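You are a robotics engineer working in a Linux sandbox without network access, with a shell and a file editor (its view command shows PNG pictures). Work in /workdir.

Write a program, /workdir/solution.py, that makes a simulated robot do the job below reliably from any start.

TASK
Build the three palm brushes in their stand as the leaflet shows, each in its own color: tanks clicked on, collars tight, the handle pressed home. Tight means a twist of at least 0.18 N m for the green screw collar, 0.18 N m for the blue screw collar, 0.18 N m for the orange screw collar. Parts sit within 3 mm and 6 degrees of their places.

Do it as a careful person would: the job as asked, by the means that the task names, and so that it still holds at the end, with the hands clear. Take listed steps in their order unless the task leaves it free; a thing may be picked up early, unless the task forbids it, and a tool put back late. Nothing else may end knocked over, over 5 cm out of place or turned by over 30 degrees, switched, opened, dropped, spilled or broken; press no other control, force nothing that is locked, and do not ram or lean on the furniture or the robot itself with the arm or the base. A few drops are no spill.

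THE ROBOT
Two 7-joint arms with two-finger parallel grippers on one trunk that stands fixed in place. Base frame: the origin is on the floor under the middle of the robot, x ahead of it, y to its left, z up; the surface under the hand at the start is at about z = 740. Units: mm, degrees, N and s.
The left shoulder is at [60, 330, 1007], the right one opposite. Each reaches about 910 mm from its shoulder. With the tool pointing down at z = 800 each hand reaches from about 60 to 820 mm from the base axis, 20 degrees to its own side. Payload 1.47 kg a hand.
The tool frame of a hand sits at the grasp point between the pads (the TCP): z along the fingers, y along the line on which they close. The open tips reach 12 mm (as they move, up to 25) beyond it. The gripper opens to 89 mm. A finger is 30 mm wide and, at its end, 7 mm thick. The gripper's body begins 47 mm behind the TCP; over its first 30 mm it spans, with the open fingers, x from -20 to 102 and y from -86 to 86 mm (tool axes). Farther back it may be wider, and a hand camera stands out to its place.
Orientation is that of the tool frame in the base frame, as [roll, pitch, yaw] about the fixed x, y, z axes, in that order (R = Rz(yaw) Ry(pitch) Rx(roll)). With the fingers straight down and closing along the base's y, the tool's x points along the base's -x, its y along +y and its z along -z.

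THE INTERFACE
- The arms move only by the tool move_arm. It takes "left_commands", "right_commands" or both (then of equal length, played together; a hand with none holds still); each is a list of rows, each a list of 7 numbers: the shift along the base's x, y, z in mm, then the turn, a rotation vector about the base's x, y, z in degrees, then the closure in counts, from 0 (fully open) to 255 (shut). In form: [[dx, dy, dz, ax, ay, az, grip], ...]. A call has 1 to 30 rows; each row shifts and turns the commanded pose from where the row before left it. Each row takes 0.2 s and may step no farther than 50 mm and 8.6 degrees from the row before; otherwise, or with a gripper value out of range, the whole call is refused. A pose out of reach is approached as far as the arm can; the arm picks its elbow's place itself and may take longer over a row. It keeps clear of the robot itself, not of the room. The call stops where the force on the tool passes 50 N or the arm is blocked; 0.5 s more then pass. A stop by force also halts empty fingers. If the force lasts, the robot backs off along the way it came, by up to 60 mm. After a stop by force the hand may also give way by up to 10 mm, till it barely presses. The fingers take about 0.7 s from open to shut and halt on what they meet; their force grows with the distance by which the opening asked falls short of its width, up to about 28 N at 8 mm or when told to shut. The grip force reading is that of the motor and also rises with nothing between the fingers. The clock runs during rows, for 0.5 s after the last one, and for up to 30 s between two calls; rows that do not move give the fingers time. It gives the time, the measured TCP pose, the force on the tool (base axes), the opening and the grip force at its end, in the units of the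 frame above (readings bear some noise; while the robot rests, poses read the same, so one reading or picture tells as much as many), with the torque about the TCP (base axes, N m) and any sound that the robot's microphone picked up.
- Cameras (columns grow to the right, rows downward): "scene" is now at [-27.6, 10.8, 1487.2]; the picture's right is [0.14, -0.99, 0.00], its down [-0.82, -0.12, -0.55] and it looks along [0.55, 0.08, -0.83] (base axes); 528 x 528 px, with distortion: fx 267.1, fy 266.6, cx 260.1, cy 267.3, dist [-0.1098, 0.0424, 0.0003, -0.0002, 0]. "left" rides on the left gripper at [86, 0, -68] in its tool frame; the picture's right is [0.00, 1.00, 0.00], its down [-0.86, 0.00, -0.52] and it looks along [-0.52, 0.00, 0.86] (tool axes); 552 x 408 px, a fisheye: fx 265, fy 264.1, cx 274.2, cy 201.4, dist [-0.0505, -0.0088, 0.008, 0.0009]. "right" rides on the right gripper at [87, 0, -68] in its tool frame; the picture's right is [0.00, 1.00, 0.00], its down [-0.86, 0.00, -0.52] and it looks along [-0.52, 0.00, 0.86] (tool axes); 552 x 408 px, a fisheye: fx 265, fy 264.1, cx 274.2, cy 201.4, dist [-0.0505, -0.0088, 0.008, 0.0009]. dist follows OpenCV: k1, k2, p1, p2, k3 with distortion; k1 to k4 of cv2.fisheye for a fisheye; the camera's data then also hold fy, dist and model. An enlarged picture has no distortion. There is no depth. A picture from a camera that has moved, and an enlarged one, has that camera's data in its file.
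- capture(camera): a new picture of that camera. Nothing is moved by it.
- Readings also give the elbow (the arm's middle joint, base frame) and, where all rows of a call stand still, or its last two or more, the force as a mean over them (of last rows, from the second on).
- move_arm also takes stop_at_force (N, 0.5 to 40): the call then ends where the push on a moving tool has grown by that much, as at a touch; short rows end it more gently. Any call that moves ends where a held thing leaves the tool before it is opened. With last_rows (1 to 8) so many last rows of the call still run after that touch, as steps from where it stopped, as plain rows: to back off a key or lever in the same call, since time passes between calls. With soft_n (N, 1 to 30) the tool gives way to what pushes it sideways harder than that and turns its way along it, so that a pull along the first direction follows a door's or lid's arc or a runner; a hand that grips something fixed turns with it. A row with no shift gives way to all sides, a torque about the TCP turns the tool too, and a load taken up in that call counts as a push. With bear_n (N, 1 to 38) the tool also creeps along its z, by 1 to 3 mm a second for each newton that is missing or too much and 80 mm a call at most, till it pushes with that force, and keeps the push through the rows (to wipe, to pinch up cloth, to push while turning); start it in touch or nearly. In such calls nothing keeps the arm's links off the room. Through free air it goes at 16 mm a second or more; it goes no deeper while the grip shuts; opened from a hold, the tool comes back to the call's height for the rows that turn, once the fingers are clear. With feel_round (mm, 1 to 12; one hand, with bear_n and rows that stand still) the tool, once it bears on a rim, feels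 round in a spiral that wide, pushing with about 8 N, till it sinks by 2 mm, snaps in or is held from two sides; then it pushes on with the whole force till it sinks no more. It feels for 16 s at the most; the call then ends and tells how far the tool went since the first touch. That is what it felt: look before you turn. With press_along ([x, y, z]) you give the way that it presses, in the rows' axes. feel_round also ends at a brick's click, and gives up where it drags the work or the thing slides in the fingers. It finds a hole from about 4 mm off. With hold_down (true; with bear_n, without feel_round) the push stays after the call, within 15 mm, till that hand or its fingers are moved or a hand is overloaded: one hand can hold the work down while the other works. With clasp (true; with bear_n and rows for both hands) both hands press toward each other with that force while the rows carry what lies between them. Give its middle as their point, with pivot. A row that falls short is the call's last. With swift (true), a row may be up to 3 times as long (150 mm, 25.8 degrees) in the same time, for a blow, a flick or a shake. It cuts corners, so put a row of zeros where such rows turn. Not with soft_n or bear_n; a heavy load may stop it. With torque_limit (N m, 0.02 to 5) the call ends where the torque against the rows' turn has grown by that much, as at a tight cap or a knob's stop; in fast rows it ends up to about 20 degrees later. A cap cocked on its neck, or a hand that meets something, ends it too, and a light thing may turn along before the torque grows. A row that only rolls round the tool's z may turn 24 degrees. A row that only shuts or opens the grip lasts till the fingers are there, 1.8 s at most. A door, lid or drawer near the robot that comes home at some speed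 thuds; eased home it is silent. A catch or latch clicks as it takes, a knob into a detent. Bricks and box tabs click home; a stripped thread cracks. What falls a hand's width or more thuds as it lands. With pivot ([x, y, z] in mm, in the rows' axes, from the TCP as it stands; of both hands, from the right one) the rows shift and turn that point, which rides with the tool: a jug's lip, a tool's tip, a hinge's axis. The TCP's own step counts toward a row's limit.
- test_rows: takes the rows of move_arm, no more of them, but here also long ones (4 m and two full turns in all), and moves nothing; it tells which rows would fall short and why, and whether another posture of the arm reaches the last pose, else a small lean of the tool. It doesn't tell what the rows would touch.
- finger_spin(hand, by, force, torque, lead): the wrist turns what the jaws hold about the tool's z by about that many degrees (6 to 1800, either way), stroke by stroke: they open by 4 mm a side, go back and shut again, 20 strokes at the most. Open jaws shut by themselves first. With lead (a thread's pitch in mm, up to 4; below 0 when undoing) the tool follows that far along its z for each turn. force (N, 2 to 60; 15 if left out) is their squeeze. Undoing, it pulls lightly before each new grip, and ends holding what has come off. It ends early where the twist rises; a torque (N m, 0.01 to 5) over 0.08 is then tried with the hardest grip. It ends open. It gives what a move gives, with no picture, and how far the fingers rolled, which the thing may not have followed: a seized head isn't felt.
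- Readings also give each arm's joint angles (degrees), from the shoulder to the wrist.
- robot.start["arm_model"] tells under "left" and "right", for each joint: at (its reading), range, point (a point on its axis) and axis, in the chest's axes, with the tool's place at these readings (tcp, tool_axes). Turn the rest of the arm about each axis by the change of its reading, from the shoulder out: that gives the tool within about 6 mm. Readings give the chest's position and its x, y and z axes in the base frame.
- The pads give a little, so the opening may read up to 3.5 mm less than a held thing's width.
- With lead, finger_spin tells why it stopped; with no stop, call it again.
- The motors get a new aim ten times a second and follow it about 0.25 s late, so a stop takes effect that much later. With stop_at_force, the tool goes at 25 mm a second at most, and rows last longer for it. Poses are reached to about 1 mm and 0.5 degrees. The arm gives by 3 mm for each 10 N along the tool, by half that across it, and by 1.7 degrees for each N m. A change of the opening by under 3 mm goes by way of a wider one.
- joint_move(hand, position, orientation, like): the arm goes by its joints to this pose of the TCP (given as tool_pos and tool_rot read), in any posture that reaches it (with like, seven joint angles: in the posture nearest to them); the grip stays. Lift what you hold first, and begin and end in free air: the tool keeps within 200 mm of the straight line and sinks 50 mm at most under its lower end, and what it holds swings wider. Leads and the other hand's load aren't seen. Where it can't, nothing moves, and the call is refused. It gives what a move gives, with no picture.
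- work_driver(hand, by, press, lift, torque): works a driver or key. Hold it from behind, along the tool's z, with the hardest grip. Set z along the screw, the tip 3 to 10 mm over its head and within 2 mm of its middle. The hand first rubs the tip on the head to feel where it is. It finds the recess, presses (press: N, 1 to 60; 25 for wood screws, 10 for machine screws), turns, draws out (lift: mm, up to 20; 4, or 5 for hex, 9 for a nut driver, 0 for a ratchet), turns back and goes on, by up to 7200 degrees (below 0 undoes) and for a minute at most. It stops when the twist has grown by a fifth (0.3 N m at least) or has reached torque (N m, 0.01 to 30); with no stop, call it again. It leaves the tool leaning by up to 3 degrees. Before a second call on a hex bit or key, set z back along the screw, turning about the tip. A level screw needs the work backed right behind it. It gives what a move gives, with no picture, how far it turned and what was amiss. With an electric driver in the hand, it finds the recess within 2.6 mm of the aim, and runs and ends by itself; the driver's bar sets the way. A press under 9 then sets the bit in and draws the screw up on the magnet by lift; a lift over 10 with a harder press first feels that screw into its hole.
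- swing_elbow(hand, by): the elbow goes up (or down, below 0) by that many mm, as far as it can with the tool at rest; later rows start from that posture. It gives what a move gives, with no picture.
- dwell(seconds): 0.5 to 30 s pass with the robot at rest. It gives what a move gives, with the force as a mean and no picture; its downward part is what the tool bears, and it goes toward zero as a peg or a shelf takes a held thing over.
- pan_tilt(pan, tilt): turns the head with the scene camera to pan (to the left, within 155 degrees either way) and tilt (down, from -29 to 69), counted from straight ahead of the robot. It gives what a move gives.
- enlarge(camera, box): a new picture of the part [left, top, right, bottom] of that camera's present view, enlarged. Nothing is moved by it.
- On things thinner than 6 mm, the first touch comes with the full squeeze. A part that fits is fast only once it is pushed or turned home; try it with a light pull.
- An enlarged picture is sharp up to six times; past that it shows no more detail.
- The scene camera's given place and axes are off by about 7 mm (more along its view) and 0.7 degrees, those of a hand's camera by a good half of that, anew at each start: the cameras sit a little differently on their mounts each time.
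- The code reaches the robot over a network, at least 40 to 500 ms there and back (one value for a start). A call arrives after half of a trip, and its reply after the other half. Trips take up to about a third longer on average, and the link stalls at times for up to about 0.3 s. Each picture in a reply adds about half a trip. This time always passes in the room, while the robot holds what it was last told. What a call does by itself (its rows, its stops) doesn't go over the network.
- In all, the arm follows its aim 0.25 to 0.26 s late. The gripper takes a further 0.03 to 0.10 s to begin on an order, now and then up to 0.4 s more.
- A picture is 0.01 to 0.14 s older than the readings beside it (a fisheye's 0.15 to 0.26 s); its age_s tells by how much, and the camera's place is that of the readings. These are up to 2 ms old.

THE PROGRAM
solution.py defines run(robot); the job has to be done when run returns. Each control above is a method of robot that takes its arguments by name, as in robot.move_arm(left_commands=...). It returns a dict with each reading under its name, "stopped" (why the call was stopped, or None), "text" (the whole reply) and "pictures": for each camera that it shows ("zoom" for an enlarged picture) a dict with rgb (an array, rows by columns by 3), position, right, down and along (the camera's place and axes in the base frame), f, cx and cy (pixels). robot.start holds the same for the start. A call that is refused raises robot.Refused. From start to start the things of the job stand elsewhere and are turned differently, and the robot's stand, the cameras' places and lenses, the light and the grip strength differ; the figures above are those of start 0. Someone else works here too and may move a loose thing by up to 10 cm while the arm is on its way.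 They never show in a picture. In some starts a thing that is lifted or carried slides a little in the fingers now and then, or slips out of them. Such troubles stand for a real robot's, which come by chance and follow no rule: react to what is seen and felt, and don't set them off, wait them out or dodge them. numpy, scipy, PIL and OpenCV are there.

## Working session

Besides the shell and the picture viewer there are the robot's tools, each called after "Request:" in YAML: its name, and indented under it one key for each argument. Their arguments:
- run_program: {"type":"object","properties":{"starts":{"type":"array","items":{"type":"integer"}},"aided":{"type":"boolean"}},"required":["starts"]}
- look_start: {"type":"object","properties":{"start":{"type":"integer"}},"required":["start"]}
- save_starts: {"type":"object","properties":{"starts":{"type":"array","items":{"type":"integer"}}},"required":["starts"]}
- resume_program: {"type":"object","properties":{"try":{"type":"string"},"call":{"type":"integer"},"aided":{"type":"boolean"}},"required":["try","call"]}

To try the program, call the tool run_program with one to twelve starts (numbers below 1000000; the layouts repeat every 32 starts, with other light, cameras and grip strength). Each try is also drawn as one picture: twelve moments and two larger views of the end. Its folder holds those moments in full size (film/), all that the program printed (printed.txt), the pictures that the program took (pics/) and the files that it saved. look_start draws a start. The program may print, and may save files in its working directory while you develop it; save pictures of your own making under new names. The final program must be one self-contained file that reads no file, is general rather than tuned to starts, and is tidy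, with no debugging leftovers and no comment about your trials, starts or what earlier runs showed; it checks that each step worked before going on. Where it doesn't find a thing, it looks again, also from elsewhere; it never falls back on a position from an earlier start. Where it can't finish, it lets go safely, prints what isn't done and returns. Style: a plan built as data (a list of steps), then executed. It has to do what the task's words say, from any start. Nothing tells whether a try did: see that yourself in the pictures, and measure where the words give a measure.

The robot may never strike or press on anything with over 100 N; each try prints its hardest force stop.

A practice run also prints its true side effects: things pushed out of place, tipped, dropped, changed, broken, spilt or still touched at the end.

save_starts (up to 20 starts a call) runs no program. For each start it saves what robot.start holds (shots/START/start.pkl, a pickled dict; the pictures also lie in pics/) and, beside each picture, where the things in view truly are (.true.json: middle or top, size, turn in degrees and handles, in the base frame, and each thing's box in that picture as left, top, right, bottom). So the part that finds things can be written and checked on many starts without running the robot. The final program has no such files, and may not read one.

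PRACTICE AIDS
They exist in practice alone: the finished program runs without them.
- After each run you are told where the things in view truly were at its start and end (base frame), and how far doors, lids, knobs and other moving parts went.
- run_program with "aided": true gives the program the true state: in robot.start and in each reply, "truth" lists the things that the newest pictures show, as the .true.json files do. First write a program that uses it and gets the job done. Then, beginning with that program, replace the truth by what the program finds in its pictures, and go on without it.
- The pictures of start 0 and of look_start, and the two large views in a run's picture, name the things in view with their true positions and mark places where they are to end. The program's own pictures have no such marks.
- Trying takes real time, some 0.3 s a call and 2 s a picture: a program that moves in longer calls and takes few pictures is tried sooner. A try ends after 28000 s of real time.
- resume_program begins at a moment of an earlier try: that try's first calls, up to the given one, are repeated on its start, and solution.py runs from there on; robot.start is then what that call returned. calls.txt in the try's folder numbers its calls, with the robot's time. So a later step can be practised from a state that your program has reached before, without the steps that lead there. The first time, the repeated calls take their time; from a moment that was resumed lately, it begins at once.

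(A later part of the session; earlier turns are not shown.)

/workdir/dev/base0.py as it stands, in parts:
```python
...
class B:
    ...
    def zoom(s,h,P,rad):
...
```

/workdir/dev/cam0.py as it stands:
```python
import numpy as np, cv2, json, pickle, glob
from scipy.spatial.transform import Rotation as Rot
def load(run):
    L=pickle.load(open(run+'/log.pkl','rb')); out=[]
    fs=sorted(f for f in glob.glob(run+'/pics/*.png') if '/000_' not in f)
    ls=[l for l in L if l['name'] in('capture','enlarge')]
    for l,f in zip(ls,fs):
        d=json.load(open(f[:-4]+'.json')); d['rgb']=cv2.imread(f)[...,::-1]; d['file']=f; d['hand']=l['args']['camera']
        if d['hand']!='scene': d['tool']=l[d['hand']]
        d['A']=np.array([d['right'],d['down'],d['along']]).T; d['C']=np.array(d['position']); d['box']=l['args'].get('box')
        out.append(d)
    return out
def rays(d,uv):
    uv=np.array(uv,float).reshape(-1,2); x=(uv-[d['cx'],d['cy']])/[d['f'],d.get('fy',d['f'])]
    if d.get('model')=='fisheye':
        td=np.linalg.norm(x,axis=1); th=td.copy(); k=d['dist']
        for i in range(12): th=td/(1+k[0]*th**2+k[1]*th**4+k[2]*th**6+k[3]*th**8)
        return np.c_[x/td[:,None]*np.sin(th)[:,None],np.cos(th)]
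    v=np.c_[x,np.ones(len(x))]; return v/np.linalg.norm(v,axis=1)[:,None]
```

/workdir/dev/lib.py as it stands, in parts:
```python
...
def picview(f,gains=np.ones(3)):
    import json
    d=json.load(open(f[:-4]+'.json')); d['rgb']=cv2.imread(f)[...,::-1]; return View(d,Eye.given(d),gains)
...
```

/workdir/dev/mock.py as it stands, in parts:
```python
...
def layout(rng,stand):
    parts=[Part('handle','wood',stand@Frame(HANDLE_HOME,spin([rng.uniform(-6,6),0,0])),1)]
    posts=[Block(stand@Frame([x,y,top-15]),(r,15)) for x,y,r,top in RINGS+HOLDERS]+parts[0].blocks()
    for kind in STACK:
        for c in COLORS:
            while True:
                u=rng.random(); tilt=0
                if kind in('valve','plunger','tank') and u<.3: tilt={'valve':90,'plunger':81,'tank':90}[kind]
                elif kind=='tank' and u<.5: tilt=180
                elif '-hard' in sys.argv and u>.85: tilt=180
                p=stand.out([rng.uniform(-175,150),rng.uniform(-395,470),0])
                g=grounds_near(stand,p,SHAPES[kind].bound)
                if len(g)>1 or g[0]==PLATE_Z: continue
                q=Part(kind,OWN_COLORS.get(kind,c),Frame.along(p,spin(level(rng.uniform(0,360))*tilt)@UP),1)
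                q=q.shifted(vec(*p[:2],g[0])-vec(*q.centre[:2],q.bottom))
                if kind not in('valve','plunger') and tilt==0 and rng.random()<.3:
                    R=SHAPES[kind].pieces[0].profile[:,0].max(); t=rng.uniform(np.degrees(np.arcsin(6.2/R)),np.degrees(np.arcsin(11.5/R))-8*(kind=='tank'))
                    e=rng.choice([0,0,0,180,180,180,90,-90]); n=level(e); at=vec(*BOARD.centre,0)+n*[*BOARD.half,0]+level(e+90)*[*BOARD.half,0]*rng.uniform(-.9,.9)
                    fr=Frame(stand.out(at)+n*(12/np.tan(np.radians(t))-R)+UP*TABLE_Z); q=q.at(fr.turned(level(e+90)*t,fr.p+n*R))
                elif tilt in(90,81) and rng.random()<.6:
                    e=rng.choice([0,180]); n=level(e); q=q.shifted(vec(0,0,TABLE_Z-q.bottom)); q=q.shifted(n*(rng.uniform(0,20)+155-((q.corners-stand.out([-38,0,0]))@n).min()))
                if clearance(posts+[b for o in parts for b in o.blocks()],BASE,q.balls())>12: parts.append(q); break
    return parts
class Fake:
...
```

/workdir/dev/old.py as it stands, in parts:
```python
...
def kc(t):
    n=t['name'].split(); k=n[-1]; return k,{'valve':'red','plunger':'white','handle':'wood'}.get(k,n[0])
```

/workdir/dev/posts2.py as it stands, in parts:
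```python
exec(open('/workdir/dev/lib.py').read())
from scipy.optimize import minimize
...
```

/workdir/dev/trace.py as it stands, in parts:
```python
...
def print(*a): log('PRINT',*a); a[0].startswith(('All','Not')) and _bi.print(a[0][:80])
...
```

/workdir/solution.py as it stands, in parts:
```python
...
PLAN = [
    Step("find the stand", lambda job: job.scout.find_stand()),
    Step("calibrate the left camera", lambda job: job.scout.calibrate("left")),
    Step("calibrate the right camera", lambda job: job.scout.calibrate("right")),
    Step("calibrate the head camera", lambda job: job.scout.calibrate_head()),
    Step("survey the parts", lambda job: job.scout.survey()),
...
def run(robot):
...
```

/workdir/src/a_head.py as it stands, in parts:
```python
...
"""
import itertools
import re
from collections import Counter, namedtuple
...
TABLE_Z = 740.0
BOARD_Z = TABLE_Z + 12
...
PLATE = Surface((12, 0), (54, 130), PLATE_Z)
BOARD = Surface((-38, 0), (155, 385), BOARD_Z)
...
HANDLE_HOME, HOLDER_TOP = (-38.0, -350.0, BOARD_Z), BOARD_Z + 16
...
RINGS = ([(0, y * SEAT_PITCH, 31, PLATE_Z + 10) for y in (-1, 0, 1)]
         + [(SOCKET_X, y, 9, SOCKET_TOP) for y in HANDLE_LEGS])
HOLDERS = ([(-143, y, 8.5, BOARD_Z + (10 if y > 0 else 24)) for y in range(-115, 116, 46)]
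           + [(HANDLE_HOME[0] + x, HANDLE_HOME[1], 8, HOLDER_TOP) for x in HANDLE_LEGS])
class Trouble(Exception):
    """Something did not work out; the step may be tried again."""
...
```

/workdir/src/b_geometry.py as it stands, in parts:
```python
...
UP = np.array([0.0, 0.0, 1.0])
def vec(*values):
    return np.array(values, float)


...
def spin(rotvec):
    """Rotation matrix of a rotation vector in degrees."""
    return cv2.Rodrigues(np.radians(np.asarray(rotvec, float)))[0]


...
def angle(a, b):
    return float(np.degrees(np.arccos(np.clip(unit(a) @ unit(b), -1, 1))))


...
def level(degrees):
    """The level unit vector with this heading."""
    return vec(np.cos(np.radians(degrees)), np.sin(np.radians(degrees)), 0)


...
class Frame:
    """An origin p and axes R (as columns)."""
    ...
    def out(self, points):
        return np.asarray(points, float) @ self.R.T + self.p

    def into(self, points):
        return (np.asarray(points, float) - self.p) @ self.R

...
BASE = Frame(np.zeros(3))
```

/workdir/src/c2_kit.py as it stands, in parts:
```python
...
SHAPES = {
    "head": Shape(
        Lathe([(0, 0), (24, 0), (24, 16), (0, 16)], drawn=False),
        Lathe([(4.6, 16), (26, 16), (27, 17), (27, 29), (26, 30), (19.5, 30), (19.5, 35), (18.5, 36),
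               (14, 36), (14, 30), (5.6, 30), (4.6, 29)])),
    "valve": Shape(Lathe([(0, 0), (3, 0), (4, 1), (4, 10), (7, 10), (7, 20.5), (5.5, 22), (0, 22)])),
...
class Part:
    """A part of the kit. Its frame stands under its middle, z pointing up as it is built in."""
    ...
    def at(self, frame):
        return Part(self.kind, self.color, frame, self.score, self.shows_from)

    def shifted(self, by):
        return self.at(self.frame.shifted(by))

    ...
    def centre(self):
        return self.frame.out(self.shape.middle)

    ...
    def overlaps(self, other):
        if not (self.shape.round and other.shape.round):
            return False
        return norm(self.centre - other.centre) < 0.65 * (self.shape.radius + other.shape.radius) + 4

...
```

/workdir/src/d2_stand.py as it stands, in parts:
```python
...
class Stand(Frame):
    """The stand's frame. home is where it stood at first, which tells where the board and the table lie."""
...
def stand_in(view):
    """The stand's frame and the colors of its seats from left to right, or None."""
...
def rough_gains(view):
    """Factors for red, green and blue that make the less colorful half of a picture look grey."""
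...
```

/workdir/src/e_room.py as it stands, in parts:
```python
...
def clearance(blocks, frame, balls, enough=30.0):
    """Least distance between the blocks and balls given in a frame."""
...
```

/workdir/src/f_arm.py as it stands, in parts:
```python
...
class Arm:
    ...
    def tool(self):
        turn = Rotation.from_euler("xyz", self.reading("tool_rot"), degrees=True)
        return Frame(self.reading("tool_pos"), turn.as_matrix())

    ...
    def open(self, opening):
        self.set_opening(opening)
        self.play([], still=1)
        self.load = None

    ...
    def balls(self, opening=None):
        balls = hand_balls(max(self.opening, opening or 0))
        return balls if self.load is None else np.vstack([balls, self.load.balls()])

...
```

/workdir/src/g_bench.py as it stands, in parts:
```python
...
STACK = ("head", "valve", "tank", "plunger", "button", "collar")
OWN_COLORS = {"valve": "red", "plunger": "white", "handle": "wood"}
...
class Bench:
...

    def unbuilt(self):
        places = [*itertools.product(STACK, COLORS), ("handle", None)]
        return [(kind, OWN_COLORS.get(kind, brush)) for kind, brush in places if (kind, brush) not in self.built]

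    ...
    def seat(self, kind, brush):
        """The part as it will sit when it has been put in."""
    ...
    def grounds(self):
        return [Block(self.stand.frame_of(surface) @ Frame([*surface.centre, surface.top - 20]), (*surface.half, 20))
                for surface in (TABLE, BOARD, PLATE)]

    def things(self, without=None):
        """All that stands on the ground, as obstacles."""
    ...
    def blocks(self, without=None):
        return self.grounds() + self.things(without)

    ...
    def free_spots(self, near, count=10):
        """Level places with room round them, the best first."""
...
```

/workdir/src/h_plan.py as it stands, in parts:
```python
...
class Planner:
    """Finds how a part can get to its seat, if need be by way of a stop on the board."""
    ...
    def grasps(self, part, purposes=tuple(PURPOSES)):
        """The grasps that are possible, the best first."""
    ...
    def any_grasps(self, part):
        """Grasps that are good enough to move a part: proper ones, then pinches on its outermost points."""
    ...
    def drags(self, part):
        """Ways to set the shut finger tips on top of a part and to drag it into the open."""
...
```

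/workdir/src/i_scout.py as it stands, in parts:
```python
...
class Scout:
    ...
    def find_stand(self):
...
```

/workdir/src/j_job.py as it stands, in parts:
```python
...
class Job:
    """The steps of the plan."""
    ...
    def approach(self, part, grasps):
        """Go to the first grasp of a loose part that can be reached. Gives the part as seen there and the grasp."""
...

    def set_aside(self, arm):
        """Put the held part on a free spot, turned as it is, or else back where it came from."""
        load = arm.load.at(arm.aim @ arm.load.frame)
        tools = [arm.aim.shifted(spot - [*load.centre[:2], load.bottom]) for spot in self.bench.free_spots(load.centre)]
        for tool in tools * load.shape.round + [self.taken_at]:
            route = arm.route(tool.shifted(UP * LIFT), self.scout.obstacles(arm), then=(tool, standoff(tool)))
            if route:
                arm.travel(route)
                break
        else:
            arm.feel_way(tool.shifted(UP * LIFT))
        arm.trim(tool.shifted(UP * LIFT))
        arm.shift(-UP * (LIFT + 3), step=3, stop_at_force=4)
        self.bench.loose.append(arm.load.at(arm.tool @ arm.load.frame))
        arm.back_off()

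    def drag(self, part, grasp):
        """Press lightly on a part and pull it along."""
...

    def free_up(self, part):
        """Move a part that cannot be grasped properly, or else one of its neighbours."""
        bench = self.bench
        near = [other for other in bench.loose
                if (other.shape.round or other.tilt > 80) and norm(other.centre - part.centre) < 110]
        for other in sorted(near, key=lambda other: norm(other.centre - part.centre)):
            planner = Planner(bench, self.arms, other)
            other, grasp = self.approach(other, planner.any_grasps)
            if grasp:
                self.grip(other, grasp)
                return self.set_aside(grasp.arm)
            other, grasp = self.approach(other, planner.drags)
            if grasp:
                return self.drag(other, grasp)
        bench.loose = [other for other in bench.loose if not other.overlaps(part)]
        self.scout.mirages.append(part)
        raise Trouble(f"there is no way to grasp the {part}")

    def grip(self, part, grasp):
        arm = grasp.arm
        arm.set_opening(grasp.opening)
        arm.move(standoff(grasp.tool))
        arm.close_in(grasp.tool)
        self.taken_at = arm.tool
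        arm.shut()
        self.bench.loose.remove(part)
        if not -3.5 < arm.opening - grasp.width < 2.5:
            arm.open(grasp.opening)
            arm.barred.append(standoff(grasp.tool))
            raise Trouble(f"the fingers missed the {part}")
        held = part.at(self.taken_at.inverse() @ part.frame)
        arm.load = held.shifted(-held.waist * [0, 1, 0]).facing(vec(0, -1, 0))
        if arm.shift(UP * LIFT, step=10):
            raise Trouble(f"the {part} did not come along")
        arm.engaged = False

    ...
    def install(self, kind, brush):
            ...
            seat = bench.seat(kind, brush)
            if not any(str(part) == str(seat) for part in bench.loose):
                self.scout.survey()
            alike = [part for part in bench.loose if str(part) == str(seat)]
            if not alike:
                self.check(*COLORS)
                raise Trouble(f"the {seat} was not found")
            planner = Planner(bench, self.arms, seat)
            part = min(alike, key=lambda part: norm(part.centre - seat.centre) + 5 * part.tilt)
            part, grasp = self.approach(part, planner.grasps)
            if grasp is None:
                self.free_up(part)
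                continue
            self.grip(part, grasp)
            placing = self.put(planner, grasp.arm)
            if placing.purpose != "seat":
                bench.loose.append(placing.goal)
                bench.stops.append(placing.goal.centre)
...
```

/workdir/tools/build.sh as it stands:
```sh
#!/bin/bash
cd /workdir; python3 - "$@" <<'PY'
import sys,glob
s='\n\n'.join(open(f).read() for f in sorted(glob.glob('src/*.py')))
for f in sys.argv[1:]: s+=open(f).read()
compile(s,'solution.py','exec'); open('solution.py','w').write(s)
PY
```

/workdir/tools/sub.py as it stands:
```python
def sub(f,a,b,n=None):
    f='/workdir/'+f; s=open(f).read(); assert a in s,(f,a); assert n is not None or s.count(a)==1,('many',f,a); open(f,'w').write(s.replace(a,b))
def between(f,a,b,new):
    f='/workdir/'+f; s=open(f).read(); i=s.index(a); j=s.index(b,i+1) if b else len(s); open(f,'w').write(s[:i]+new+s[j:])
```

Request:
save_starts:
  starts: [16,17,18,19,20,21,22,23,24,25,26]

```text
shots/16: start.pkl, pics/000_scene.true.json, pics/000_right.true.json, pics/000_left.true.json
shots/17: start.pkl, pics/000_scene.true.json, pics/000_right.true.json, pics/000_left.true.json
shots/18: start.pkl, pics/000_scene.true.json, pics/000_right.true.json, pics/000_left.true.json
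shots/19: start.pkl, pics/000_scene.true.json, pics/000_right.true.json, pics/000_left.true.json
shots/20: start.pkl, pics/000_scene.true.json, pics/000_right.true.json, pics/000_left.true.json
shots/21: start.pkl, pics/000_scene.true.json, pics/000_right.true.json, pics/000_left.true.json
shots/22: start.pkl, pics/000_scene.true.json, pics/000_right.true.json, pics/000_left.true.json
shots/23: start.pkl, pics/000_scene.true.json, pics/000_right.true.json, pics/000_left.true.json
shots/24: start.pkl, pics/000_scene.true.json, pics/000_right.true.json, pics/000_left.true.json
shots/25: start.pkl, pics/000_scene.true.json, pics/000_right.true.json, pics/000_left.true.json
shots/26: start.pkl, pics/000_scene.true.json, pics/000_right.true.json, pics/000_left.true.json
```

View /workdir/tmp/m.png

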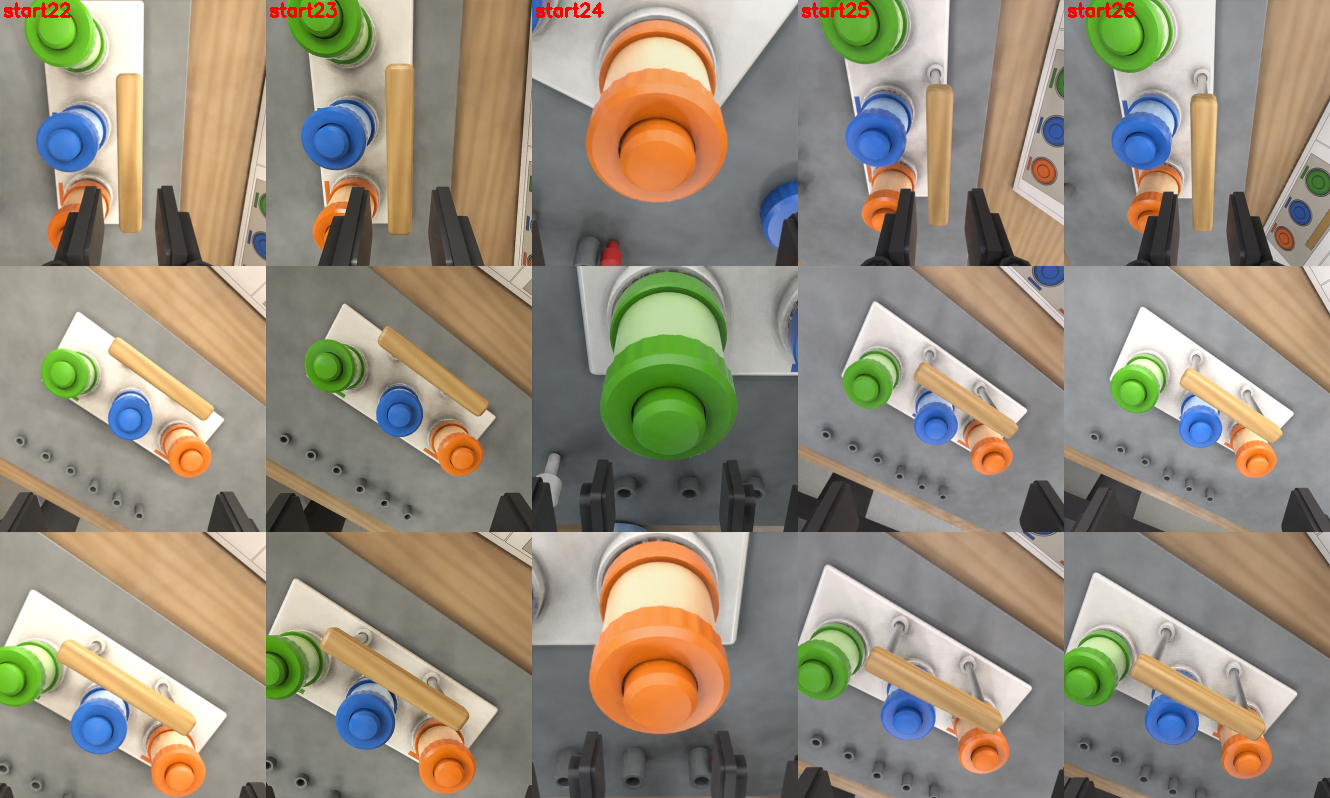

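```bash
cd /workdir && python3 - <<'E'
import json,glob
seen={}
for f in glob.glob('shots/24/pics/*.true.json'):
    d=json.load(open(f))
    for t in (d if isinstance(d,list) else d.get('things',d)):
        seen[json.dumps({k:v for k,v in t.items() if k!='box'})]=1
for k in seen: print(k[:260])
E
cat dev/old.py | head -40
```

```text
{"name": "green brush head", "centre": [405.0, 368.0, 770.0], "size": [53.0, 53.0, 36.0], "yaw": -48.0, "tilt": 0, "foot_top_z": [752.0, 788.0]}
{"name": "soap valve", "centre": [550.0, 293.0, 763.0], "size": [14.0, 14.0, 22.0], "yaw": -81.0, "tilt": 0, "foot_top_z": [752.0, 774.0]}
{"name": "soap plunger", "centre": [547.0, 114.0, 772.0], "size": [18.0, 18.0, 40.0], "yaw": 3.0, "tilt": 0, "foot_top_z": [752.0, 792.0]}
{"name": "green push button", "centre": [300.0, -323.0, 761.0], "size": [35.0, 35.0, 18.0], "yaw": -57.0, "tilt": 0, "foot_top_z": [752.0, 769.0]}
{"name": "blue brush head", "centre": [385.0, 221.0, 770.0], "size": [53.0, 53.0, 36.0], "yaw": 53.0, "tilt": 0, "foot_top_z": [752.0, 788.0]}
{"name": "soap valve", "centre": [324.0, -134.0, 763.0], "size": [14.0, 14.0, 22.0], "yaw": -130.0, "tilt": 0, "foot_top_z": [752.0, 774.0]}
{"name": "soap plunger", "centre": [343.0, 157.0, 772.0], "size": [18.0, 18.0, 40.0], "yaw": 43.0, "tilt": 0, "foot_top_z": [752.0, 792.0]}
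{"name": "blue push button", "centre": [381.0, -54.0, 761.0], "size": [35.0, 35.0, 18.0], "yaw": 81.0, "tilt": 0, "foot_top_z": [752.0, 769.0]}
{"name": "orange brush head", "centre": [488.0, 306.0, 770.0], "size": [53.0, 53.0, 36.0], "yaw": -81.0, "tilt": 0, "foot_top_z": [752.0, 788.0]}
{"name": "soap valve", "centre": [286.0, -103.0, 763.0], "size": [14.0, 14.0, 22.0], "yaw": 13.0, "tilt": 0, "foot_top_z": [752.0, 774.0]}
{"name": "soap plunger", "centre": [385.0, 34.0, 772.0], "size": [18.0, 18.0, 40.0], "yaw": 164.0, "tilt": 0, "foot_top_z": [752.0, 792.0]}
{"name": "orange push button", "centre": [586.0, -8.0, 756.0], "size": [35.0, 35.0, 18.0], "yaw": 46.0, "tilt": 28, "foot_top_z": [737.0, 775.0]}
{"name": "green soap tank", "centre": [292.0, 337.0, 776.0], "size": [46.0, 46.0, 48.0], "yaw": -87.0, "tilt": 0, "foot_top_z": [752.0, 800.0]}
{"name": "green screw collar", "centre": [582.0, -197.0, 758.0], "size": [50.0, 50.0, 16.0], "yaw": -95.0, "tilt": 25, "foot_top_z": [739.0, 776.0]}
{"name": "blue soap tank", "centre": [242.0, 119.0, 770.0], "size": [46.0, 46.0, 48.0], "yaw": 85.0, "tilt": 18, "foot_top_z": [740.0, 800.0]}
{"name": "blue screw collar", "centre": [415.0, -179.0, 760.0], "size": [50.0, 50.0, 16.0], "yaw": -177.0, "tilt": 0, "foot_top_z": [752.0, 768.0]}
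import sys; sys.path.insert(0,'/workdir/dev')
import cam0
def oldviews(run):
    out={}
    for d in cam0.load(run):
        if d['hand'] not in('left','right'): continue
        x=np.load('/workdir/tmp/cal_%s0.npy'%d['hand'])
        v=View(d,Frame(d['C'],d['A'])@Frame(x[:3],spin(x[3:6])),np.ones(3)); v.d=d; out[d['file'][-12:-9]]=v
    return out
def draw(v,parts,zoom=None,size=400,im=None):
    im=bgr(v) if im is None else im; o=np.zeros(2); k=size/im.shape[1]
    if zoom:
        c=v.project(parts[0].centre); r=parts[0].shape.bound*v.scale(parts[0].centre)*zoom; o=c-r; k=size/(2*r)
    im=cv2.warpAffine(im,np.array([[k,0,-k*o[0]],[0,k,-k*o[1]]]),(size,size),flags=cv2.INTER_CUBIC)
    for p in parts:
        s=p.sight(v.camera.p)
        for u,w,ou in zip((v.project(s.points)-o)*k,s.weights,s.outer):
            cv2.circle(im,tuple((u*8).round().astype(int).tolist()),7,(255,0,255) if ou else (0,255,255),-1,cv2.LINE_AA,3)
    return im
def kc(t):
    n=t['name'].split(); k=n[-1]; return k,{'valve':'red','plunger':'white','handle':'wood'}.get(k,n[0])
```

View /workdir/shots/24/pics/000_scene.png

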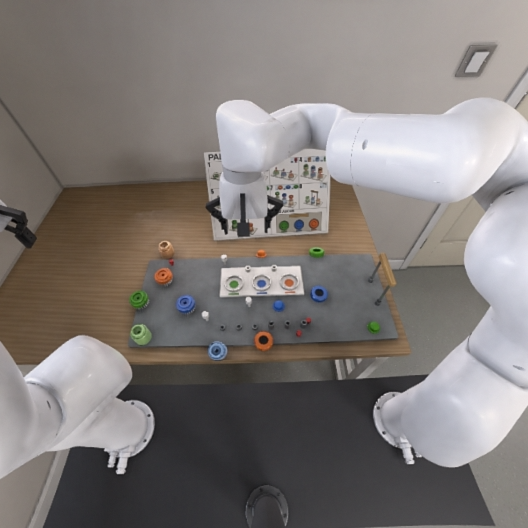

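```bash
cd /workdir && cat > dev/tight.py <<'E'
import sys
args=sys.argv[1:]; sys.argv=sys.argv[:1]
exec(open('/workdir/dev/mock.py').read())
r=Fake(8); r.stand=Stand(Frame([458,-5.3,0])); r.leaflet=r.stand@Frame([215,0,TABLE_Z],spin([0,27,0]))
r.parts=[Part('handle','wood',r.stand@Frame(HANDLE_HOME),1)]
job=Job(r); job.scout.find_stand(); b=job.bench
def test(kind,xy):
    q=Part(kind,OWN_COLORS.get(kind,'blue'),Frame(r.stand.out([*xy,BOARD_Z])),1)
    b.loose=[r.parts[0]]
    if clearance(b.things()+b.grounds()[2:],BASE,q.balls()*[1,1,1,0])<-0.6: return '     .     '
    b.loose=[r.parts[0],q]
    pl=Planner(b,job.arms,b.seat(kind,'blue'))
    for n,f in (('G',pl.grasps),('A',pl.any_grasps),('D',pl.drags)):
        g=next(f(q),None)
        if g:
            h=g.tool.into(q.waist)
            return f'{n}{g.cost:3.0f} l{angle(g.tool.axis,-UP):2.0f}x{h[0]:+3.0f}'
    return '   NONE    '
for kind in args or STACK:
    R=SHAPES[kind].radius
    for name,c,pr in (('tall end',(-143,-115),8),('tall mid',(-143,-69),8),('short mid',(-143,69),8),('holder',(-80,-350),8)):
        print(f'{kind:8}{name:10}',*[test(kind,vec(*c)+level(a)[:2]*(R+pr+0.7)) for a in range(0,360,45)],sep='|',flush=True)
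    print(f'{kind:8}plate     ',*[test(kind,xy) for xy in ((-42-R-.7,0),(-42-R-.7,43),(66+R+.7,0),(66+R+.7,42),(0,130+R+.7),(40,-130-R-.7))],sep='|',flush=True)
E
(python3 -u dev/tight.py valve plunger button > tmp/t1.txt 2>&1 &) ; timeout 500 python3 -u dev/tight.py head tank collar > tmp/t2.txt 2>&1; cat tmp/t1.txt tmp/t2.txt
```

```text
valve   tall end  |G 46 l 0x -8|G 46 l 0x-10|G 46 l 0x -8|G 50 l 0x+10|G 46 l 0x +8|G 43 l 0x +8|G 44 l 0x +8|G 47 l 0x +8
valve   tall mid  |G 47 l 0x -8|G 48 l 0x-10|G 47 l 0x -8|G 51 l 0x-10|G 47 l 0x +8|G 47 l 0x+10|G 46 l 0x +8|G 50 l 0x-10
valve   short mid |G 40 l 0x +0|G 39 l 0x +0|G 39 l 0x +0|G 39 l 0x +0|G 39 l 0x +0|G 40 l 0x +0|G 40 l 0x +0|G 40 l 0x +0
valve   holder    |   NONE    |G174 l30x-10|G162 l25x -8|G169 l25x-10|G195 l30x -8|G170 l25x-10|G163 l25x -8|G175 l30x-10
valve   plate     |G 46 l 0x +0|G 37 l 0x +0|G 36 l 0x +0|G 49 l 0x -8|G 41 l 0x +0|G 33 l 0x +0
plunger tall end  |G 34 l 0x +0|G 34 l 0x +0|G 34 l 0x +0|G 34 l 0x +0|G 33 l 0x +0|G 33 l 0x +0|G 33 l 0x +0|G 33 l 0x +0
plunger tall mid  |G 35 l 0x +0|G 35 l 0x +0|G 35 l 0x +0|G 35 l 0x +0|G 35 l 0x +0|G 34 l 0x +0|G 34 l 0x +0|G 35 l 0x +0
plunger short mid |G 26 l 0x +0|G 26 l 0x +0|G 25 l 0x +0|G 25 l 0x +0|G 26 l 0x +0|G 26 l 0x +0|G 26 l 0x +0|G 26 l 0x +0
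plunger holder    |G141 l55x-14|G157 l55x-14|G 66 l25x+12|G 94 l30x+10|G 94 l25x+12|G117 l30x+10|G 66 l25x+12|G132 l55x-14
plunger plate     |G 33 l 0x +0|G 28 l 0x +0|G 32 l 0x +0|G 40 l 0x +0|G 29 l 0x +0|G 27 l 0x +0
button  tall end  |G 33 l 0x +0|G 43 l 0x -8|     .     |G 42 l 0x +8|G 33 l 0x +0|G 30 l 0x +0|G 31 l 0x +0|G 34 l 0x +0
button  tall mid  |G 35 l 0x +0|G 44 l 0x -8|     .     |G 44 l 0x +8|G 34 l 0x +0|G 43 l 0x +8|     .     |G 43 l 0x -8
button  short mid |G 35 l 0x +0|G 43 l 0x -8|     .     |G 43 l 0x +8|G 35 l 0x +0|G 44 l 0x +8|     .     |G 45 l 0x -8
button  holder    |D  0 l55x-21|G 97 l55x-12|G 64 l30x+10|G 92 l30x+10|G 93 l30x+10|G 70 l25x +0|G 65 l30x+10|G 96 l55x-12
button  plate     |G 31 l 0x +0|G 30 l 0x +0|G 36 l 0x -8|G 34 l 0x -8|G 28 l 0x +0|G 29 l 0x +0
head    tall end  |G 26 l 0x +0|G 39 l 0x -2|     .     |G 38 l 0x +2|G 24 l 0x +0|G 32 l 0x +0|G 22 l 0x +0|G 26 l 0x +0
head    tall mid  |G 29 l 0x +0|G 40 l 0x -2|     .     |G 40 l 0x +2|G 28 l 0x +0|     .     |     .     |G 38 l 0x -2
head    short mid |G 27 l 0x +0|G 35 l 0x +0|G 23 l 0x +0|G 34 l 0x +0|G 27 l 0x +0|G 36 l 0x +0|     .     |G 36 l 0x +0
head    holder    |D  0 l55x+24|G 57 l30x +4|G 46 l25x +2|G 57 l15x +8|G 73 l15x +8|G 55 l15x +8|G 47 l25x +2|G 58 l30x +4
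head    plate     |G 28 l 0x +0|G 28 l 0x +0|G 32 l 0x +0|G 30 l 0x +0|G 25 l 0x +0|G 26 l 0x +0
tank    tall end  |G 25 l 0x +0|G 38 l 0x +0|     .     |G 37 l 0x +0|G 23 l 0x +0|G 31 l 0x +0|G 21 l 0x +0|G 24 l 0x +0
tank    tall mid  |G 30 l 0x +0|G 39 l 0x +0|     .     |G 38 l 0x +0|G 30 l 0x +0|G 37 l 0x +0|     .     |G 38 l 0x +0
tank    short mid |G 31 l 0x +0|G 35 l 0x +0|G 23 l 0x +0|G 34 l 0x +0|G 30 l 0x +0|G 36 l 0x +0|G 24 l 0x +0|G 36 l 0x +0
tank    holder    |   NONE    |G 58 l30x +2|G 48 l30x +2|G 58 l25x -2|G 73 l15x +8|G 58 l25x -2|G 48 l30x +2|G 59 l30x +2
tank    plate     |G 27 l 0x +0|G 27 l 0x +0|G 30 l 0x +0|G 29 l 0x +0|G 25 l 0x +0|G 26 l 0x +0
collar  tall end  |G 27 l 0x +0|     .     |     .     |G 41 l 0x +2|G 25 l 0x +0|G 34 l 0x +0|G 24 l 0x +0|G 27 l 0x +0
collar  tall mid  |G 32 l 0x +0|     .     |     .     |G 43 l 0x +2|G 31 l 0x +0|     .     |     .     |G 41 l 0x -2
collar  short mid |G 32 l 0x +0|     .     |G 25 l 0x +0|G 41 l 0x+10|G 32 l 0x +0|     .     |G 27 l 0x +0|G 43 l 0x-10
collar  holder    |D  0 l55x-21|G 66 l30x+10|G 54 l30x+10|G 63 l15x +6|G 78 l15x +6|G 61 l15x +6|G 54 l30x+10|G 67 l30x+10
collar  plate     |G 31 l 0x +2|G 30 l 0x +2|G 33 l 0x +0|G 32 l 0x -2|G 28 l 0x +2|G 28 l 0x +2
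```

```bash
cd /workdir && cat > tmp/dist.py <<'E'
exec(open('/workdir/dev/lib.py').read())
import json,os
runs={}
for r in sorted(glob.glob('runs/0[2-9]*_start*')):
    n=int(r.split('start')[1]) if r.split('start')[1].isdigit() else None
    if n is not None and len(glob.glob(r+'/pics/*zoom.png'))>20: runs[n%32]=r
im=np.full((700,1100,3),255,np.uint8)
P=lambda p:(int(560-p[1]),int(300-p[0]))
for s in (BOARD,PLATE): cv2.rectangle(im,P(np.subtract(s.centre,s.half)),P(np.add(s.centre,s.half)),(0,0,0))
for x,y,r,t in HOLDERS+RINGS: cv2.circle(im,P((x,y)),int(r),(0,0,0),-1)
allp=[]
for L in range(27):
    st=None
    for f in sorted(glob.glob(runs.get(L,'x')+'/pics/*zoom.png'))[:2]:
        v=picview(f); v.gains=rough_gains(v); s=stand_in(v)
        if s: st=s[0]; break
    if st is None: print(L,'none'); continue
    sx=min((458,508,558,608),key=lambda x:abs(x-st.p[0]))
    seen={}
    for f in glob.glob(f'shots/{L}/pics/*.true.json'):
        d=json.load(open(f))
        for t in (d if isinstance(d,list) else d.get('things',d)):
            if 'centre' in t: seen[tuple(t['centre'])]=t
    ps=[(kc(t)[0],vec(*t['centre'][:2])-[sx,st.p[1]],t.get('tilt')) for t in seen.values() if kc(t)[0] in STACK]
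    gap=min(norm(a[1]-b[1])-SHAPES[a[0]].radius-SHAPES[b[0]].radius for a,b in itertools.combinations(ps,2))
    print(L,st.p,len(ps),'min gap',round(gap))
    for k,p,t in ps: cv2.circle(im,P(p),int(SHAPES[k].radius),(0,0,255) if t else (255,0,0)); allp.append((L,k,p,t))
pickle.dump(allp,open('tmp/allp.pkl','wb'))
cv2.imwrite('tmp/m.png',im)
E
python3 tmp/dist.py
```

```text
0 [556.7  40.    0. ] 16 min gap 26
1 [512.2 110.1   0. ] 16 min gap 34
2 [556.9  -6.7   0. ] 16 min gap 25
3 [555.2  -9.8   0. ] 16 min gap 22
4 [558.1  98.1   0. ] 16 min gap 28
5 [557.2   8.4   0. ] 16 min gap 38
6 [620.6  50.7   0. ] 16 min gap 46
7 [437.2 -14.4   0. ] 16 min gap 43
8 [562.3  -7.7   0. ] 16 min gap 24
9 [560.3   3.1   0. ] 16 min gap 38
10 [459.8 -51.5   0. ] 16 min gap 31
11 [447.3   0.7   0. ] 16 min gap 22
12 [561.8  48.2   0. ] 16 min gap 25
13 [460.1 -11.9   0. ] 16 min gap 40
14 [451.   44.8   0. ] 16 min gap 31
15 [552.4   0.9   0. ] 16 min gap 30
16 [443.2   2.4   0. ] 16 min gap 35
17 [531.9  -7.4   0. ] 16 min gap 30
18 [554.2  54.    0. ] 16 min gap 23
19 [494.5  98.5   0. ] 16 min gap 28
20 [501.   -3.1   0. ] 16 min gap 28
21 [614.2  68.    0. ] 16 min gap 36
22 [600.5  40.3   0. ] 16 min gap 36
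23 [599.1  50.    0. ] 16 min gap 24
24 [443.  -13.8   0. ] 16 min gap 29
25 [562.7  -6.9   0. ] 16 min gap 34
26 [557.2  -3.1   0. ] 16 min gap 34
```

View /workdir/tmp/m.png

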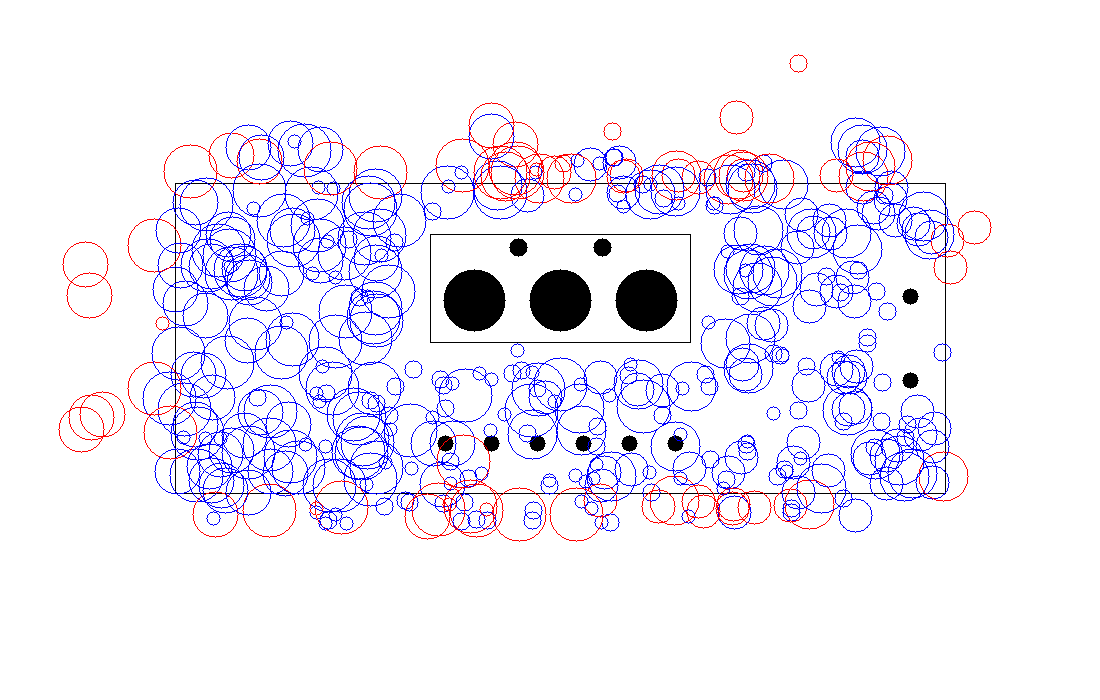

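```bash
cd /workdir && python3 - <<'E'
exec(open('tools/sub.py').read())
sub('src/j_job.py','''            part = min(alike, key=lambda part: norm(part.centre - seat.centre) + 5 * part.tilt)
''','''            alike.sort(key=lambda part: norm(part.centre - seat.centre) + 5 * part.tilt)
            part = next((part for part in alike[:-1] if any(planner.grasps(part))), alike[-1])
''')
between('src/j_job.py','    def free_up(self, part):','    def grip(self, part, grasp):','''    def in_the_way(self, part):
        """The neighbours without which there would be a way to move a part, the nearest first."""
        def frees(gone):
            planner = Planner(self.bench.without(gone), self.arms, part)
            return any(planner.any_grasps(part)) or any(planner.drags(part))

        near = [other for other in self.bench.loose if other is not part and (other.shape.round or other.tilt > 80)
                and norm(other.centre - part.centre) < 130]
        near.sort(key=lambda other: norm(other.centre - part.centre))
        if near and frees(near):
            yield from [other for other in near if frees([other])] or near

    def free_up(self, part):
        """Move a part that cannot be grasped properly, or else a neighbour that is in the way."""
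        bench = self.bench
        for other in itertools.chain([part], self.in_the_way(part)):
            planner = Planner(bench, self.arms, other)
            other, grasp = self.approach(other, planner.any_grasps)
            if grasp:
                self.grip(other, grasp)
                return self.set_aside(grasp.arm, 4 * (other.centre - part.centre))
            other, grasp = self.approach(other, planner.drags)
            if grasp:
                return self.drag(other, grasp)
        bench.loose = [other for other in bench.loose if not other.overlaps(part)]
        self.scout.mirages.append(part)
        raise Trouble(f"there is no way to grasp the {part}")

''')
E
cat tools/sub.py; grep -n "def free_up" -B18 -A22 src/j_job.py
```

```text
def sub(f,a,b,n=None):
    f='/workdir/'+f; s=open(f).read(); assert a in s,(f,a); assert n is not None or s.count(a)==1,('many',f,a); open(f,'w').write(s.replace(a,b))
def between(f,a,b,new):
    f='/workdir/'+f; s=open(f).read(); i=s.index(a); j=s.index(b,i+1) if b else len(s); open(f,'w').write(s[:i]+new+s[j:])
82-        self.bench.loose.remove(part)
83-        self.scout.search_round(part.centre + grasp.way, 90, 220, sides=2)
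84-        if any(map(part.matches, self.bench.loose)):
85-            arm.barred.append(standoff(grasp.tool))
86-            raise Trouble(f"the {part} did not follow the fingers")
87-
88-    def in_the_way(self, part):
89-        """The neighbours without which there would be a way to move a part, the nearest first."""
90-        def frees(gone):
91-            planner = Planner(self.bench.without(gone), self.arms, part)
92-            return any(planner.any_grasps(part)) or any(planner.drags(part))
93-
94-        near = [other for other in self.bench.loose if other is not part and (other.shape.round or other.tilt > 80)
95-                and norm(other.centre - part.centre) < 130]
96-        near.sort(key=lambda other: norm(other.centre - part.centre))
97-        if near and frees(near):
98-            yield from [other for other in near if frees([other])] or near
99-
100:    def free_up(self, part):
101-        """Move a part that cannot be grasped properly, or else a neighbour that is in the way."""
102-        bench = self.bench
103-        for other in itertools.chain([part], self.in_the_way(part)):
104-            planner = Planner(bench, self.arms, other)
105-            other, grasp = self.approach(other, planner.any_grasps)
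106-            if grasp:
107-                self.grip(other, grasp)
108-                return self.set_aside(grasp.arm, 4 * (other.centre - part.centre))
109-            other, grasp = self.approach(other, planner.drags)
110-            if grasp:
111-                return self.drag(other, grasp)
112-        bench.loose = [other for other in bench.loose if not other.overlaps(part)]
113-        self.scout.mirages.append(part)
114-        raise Trouble(f"there is no way to grasp the {part}")
115-
116-    def grip(self, part, grasp):
117-        arm = grasp.arm
118-        arm.set_opening(grasp.opening)
119-        arm.move(standoff(grasp.tool))
120-        arm.close_in(grasp.tool)
121-        self.taken_at = arm.tool
122-        arm.shut()
```

```bash
cd /workdir && python3 - <<'E'
exec(open('tools/sub.py').read())
sub('src/j_job.py','''            part = next((part for part in alike[:-1] if any(planner.grasps(part))), alike[-1])
''','''            part = next((part for part in alike if any(planner.grasps(part))), alike[0])
''')
between('src/j_job.py','    def in_the_way(self, part):','            planner = Planner(bench, self.arms, other)','''    def to_be_moved(self, part):
        """A part that cannot be grasped properly, and after it the neighbours that keep the hands from it."""
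        def frees(*gone):
            planner = Planner(self.bench.without(gone), self.arms, part)
            return any(planner.any_grasps(part)) or any(planner.drags(part))

        near = [other for other in self.bench.loose
                if (other.shape.round or other.tilt > 80) and norm(other.centre - part.centre) < 130]
        near.sort(key=lambda other: norm(other.centre - part.centre))
        return (list(filter(frees, near)) or near) if frees(*near) else []

    def free_up(self, part):
        """Move a part that cannot be grasped properly, or else one of its neighbours."""
        bench = self.bench
        for other in self.to_be_moved(part):
''')
sub('src/j_job.py','''    def set_aside(self, arm):
        """Put the held part on a free spot, turned as it is, or else back where it came from."""
        load = arm.load.at(arm.aim @ arm.load.frame)
        tools = [arm.aim.shifted(spot - [*load.centre[:2], load.bottom]) for spot in self.bench.free_spots(load.centre)]
''','''    def set_aside(self, arm, away=0):
        """Put the held part on a free spot, turned as it is, or else back where it came from."""
        load = arm.load.at(arm.aim @ arm.load.frame)
        spots = self.bench.free_spots(load.centre + away)
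        tools = [arm.aim.shifted(spot - [*load.centre[:2], load.bottom]) for spot in spots]
''')
sub('src/g_bench.py','''    def unbuilt(self):''','''    def without(self, parts):
        """The bench as it would be without these loose parts."""
        bench = copy.copy(self)
        bench.loose = [part for part in self.loose if part not in parts]
        return bench

    def unbuilt(self):''')
sub('src/a_head.py','import itertools\n','import copy\nimport itertools\n')
# mock: option for tight layouts
sub('dev/mock.py',"if clearance(posts+[b for o in parts for b in o.blocks()],BASE,q.balls())>12: parts.append(q); break",
"""if '-tight' in sys.argv:
                    if len(parts)%3==0 and clearance(posts[5:11],BASE,q.balls())>4: continue
                    if clearance(posts[:11],BASE,q.balls())>-1 and clearance(posts[11:]+[b for o in parts for b in o.blocks()],BASE,q.balls())>8: parts.append(q); break
                elif clearance(posts+[b for o in parts for b in o.blocks()],BASE,q.balls())>12: parts.append(q); break""")
E
(timeout 560 python3 -u dev/mock.py -tight 1 2 3 4 5 6 7 > tmp/t1.txt 2>&1 &) ; timeout 560 python3 -u dev/mock.py -tight 8 9 10 11 12 13 14 > tmp/t2.txt 2>&1; cat tmp/t1.txt tmp/t2.txt | cut -c1-200
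```

```text
All three brushes are built and the handle is home.
1 [508.   92.6   0. ] clock 783 picks 22 jm 8 cpu 47
All three brushes are built and the handle is home.
2 [608.   -5.2   0. ] clock 819 picks 23 jm 9 cpu 93
All three brushes are built and the handle is home.
3 [608.  -14.5   0. ] clock 914 picks 26 jm 10 cpu 81
All three brushes are built and the handle is home.
4 [558.   26.7   0. ] clock 861 picks 25 jm 11 cpu 91
All three brushes are built and the handle is home.
5 [558.   71.2   0. ] clock 862 picks 24 jm 9 cpu 82
All three brushes are built and the handle is home.
6 [508.    1.5   0. ] clock 782 picks 21 jm 11 cpu 85
   DRAG blue tank 89.9999594539996
All three brushes are built and the handle is home.
8 [558.   98.1   0. ] clock 797 picks 22 jm 10 cpu 108
put in the tank of the orange brush: there is no place for the orange tank
All three brushes are built and the handle is home.
9 [508.  -7.   0.] clock 794 picks 22 jm 10 cpu 86
All three brushes are built and the handle is home.
10 [608.  -18.8   0. ] clock 723 picks 19 jm 8 cpu 36
All three brushes are built and the handle is home.
11 [458.   24.9   0. ] clock 826 picks 25 jm 6 cpu 92
All three brushes are built and the handle is home.
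12 [558.  92.   0.] clock 808 picks 22 jm 9 cpu 60
All three brushes are built and the handle is home.
13 [608.   78.3   0. ] clock 808 picks 22 jm 8 cpu 60
   DRAG orange tank 0.0
All three brushes are built and the handle is home.
14 [458.    4.1   0. ] clock 770 picks 21 jm 13 cpu 82
```

```bash
cd /workdir && cat > tmp/m24.py <<'E'
import sys,json
sys.argv=sys.argv[:1]+['-v']
exec(open('/workdir/dev/mock.py').read())
for case in (0,1):
    r=Fake(8); r.stand=Stand(Frame([458,-5.3,0])); r.leaflet=r.stand@Frame([215,0,TABLE_Z],spin([0,27,0]))
    r.parts=[Part('handle','wood',r.stand@Frame(HANDLE_HOME),1)]
    for k,c,x,y in [('head','green',405,368),('head','blue',385,221),('head','orange',488,306),('valve','red',550,293),('valve','red',*((324,-134),(394,-355.3))[case]),('valve','red',286,-103),('button','blue',381,-54),('collar','blue',415,-179),('button','green',380,-300)]:
        r.parts.append(Part(k,c,Frame([x,y,BOARD_Z]),1))
    PLAN[:]=PLAN[:11]; T0=time.process_time(); run(r)
E
timeout 500 python3 -u tmp/m24.py | cut -c1-200; tools/build.sh; awk 'length>120' solution.py; python3 -m pyflakes solution.py 2>&1 | head; wc -l solution.py
```

```text
  57 green head tilt 0 left lean 0 skew 0 cost 14 cpu 2
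  78 blue head tilt 0 left lean 0 skew 0 cost 14 cpu 3
  100 orange head tilt 0 left lean 0 skew 0 cost 15 cpu 4
  122 red valve tilt 0 left lean 0 skew 0 cost 22 cpu 6
  143 red valve tilt 0 left lean 0 skew 0 cost 38 cpu 8
  163 red valve tilt 0 left lean 0 skew 0 cost 32 cpu 11
All three brushes are built and the handle is home.
  57 green head tilt 0 left lean 0 skew 0 cost 14 cpu 1
  78 blue head tilt 0 left lean 0 skew 0 cost 14 cpu 2
  100 orange head tilt 0 left lean 0 skew 0 cost 15 cpu 3
  122 red valve tilt 0 left lean 0 skew 0 cost 22 cpu 3
  143 red valve tilt 0 left lean 0 skew 0 cost 32 cpu 6
put in the valve of the orange brush: there is no way to grasp the red valve
put in the valve of the orange brush: there is no way to grasp the red valve
put in the valve of the orange brush: there is no way to grasp the red valve
put in the valve of the orange brush: there is no way to grasp the red valve
put in the valve of the orange brush: there is no way to grasp the red valve
put in the valve of the orange brush: there is no way to grasp the red valve
put in the valve of the orange brush: there is no way to grasp the red valve
put in the valve of the orange brush: there is no way to grasp the red valve
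Not done: put in the valve of the orange brush
python3.13: No module named pyflakes
2606 solution.py
```

```bash
cd /workdir && cp -r src tmp/src_bak9 && cp solution.py tmp/solution_036.py && python3 - <<'E'
exec(open('/workdir/dev/lib.py').read())
for L,k,p,t in pickle.load(open('tmp/allp.pkl','rb')):
    g=min(norm(p-vec(x,y))-8-SHAPES[k].radius for x,y,r,_ in HOLDERS)
    if g<5: print(L,k,p,t,round(g))
E
```

```text
0 head [-130.  150.] 0 2
3 tank [-143.   126.8] 0 -20
4 tank [-143.   107.9] 0 -24
4 collar [-176.   -51.1] 0 4
6 head [-106.   -83.7] 0 5
12 button [-169.   -71.2] 0 0
14 valve [-130.    69.2] 0 -2
16 plunger [-133.    32.6] 0 -3
17 head [-161.    96.4] 19 -9
17 collar [-130.   -21.6] 0 -20
18 button [-168. -130.] 0 3
19 collar [-146.  -115.5] 0 -30
19 collar [-108.   -19.5] 0 2
20 plunger [-146.   -36.9] 0 -3
20 collar [-134.    27.1] 0 -23
21 head [-110.   29.] 0 -1
23 plunger [-161.  109.] 0 2
24 valve [-134.  -120.2] 0 -5
```

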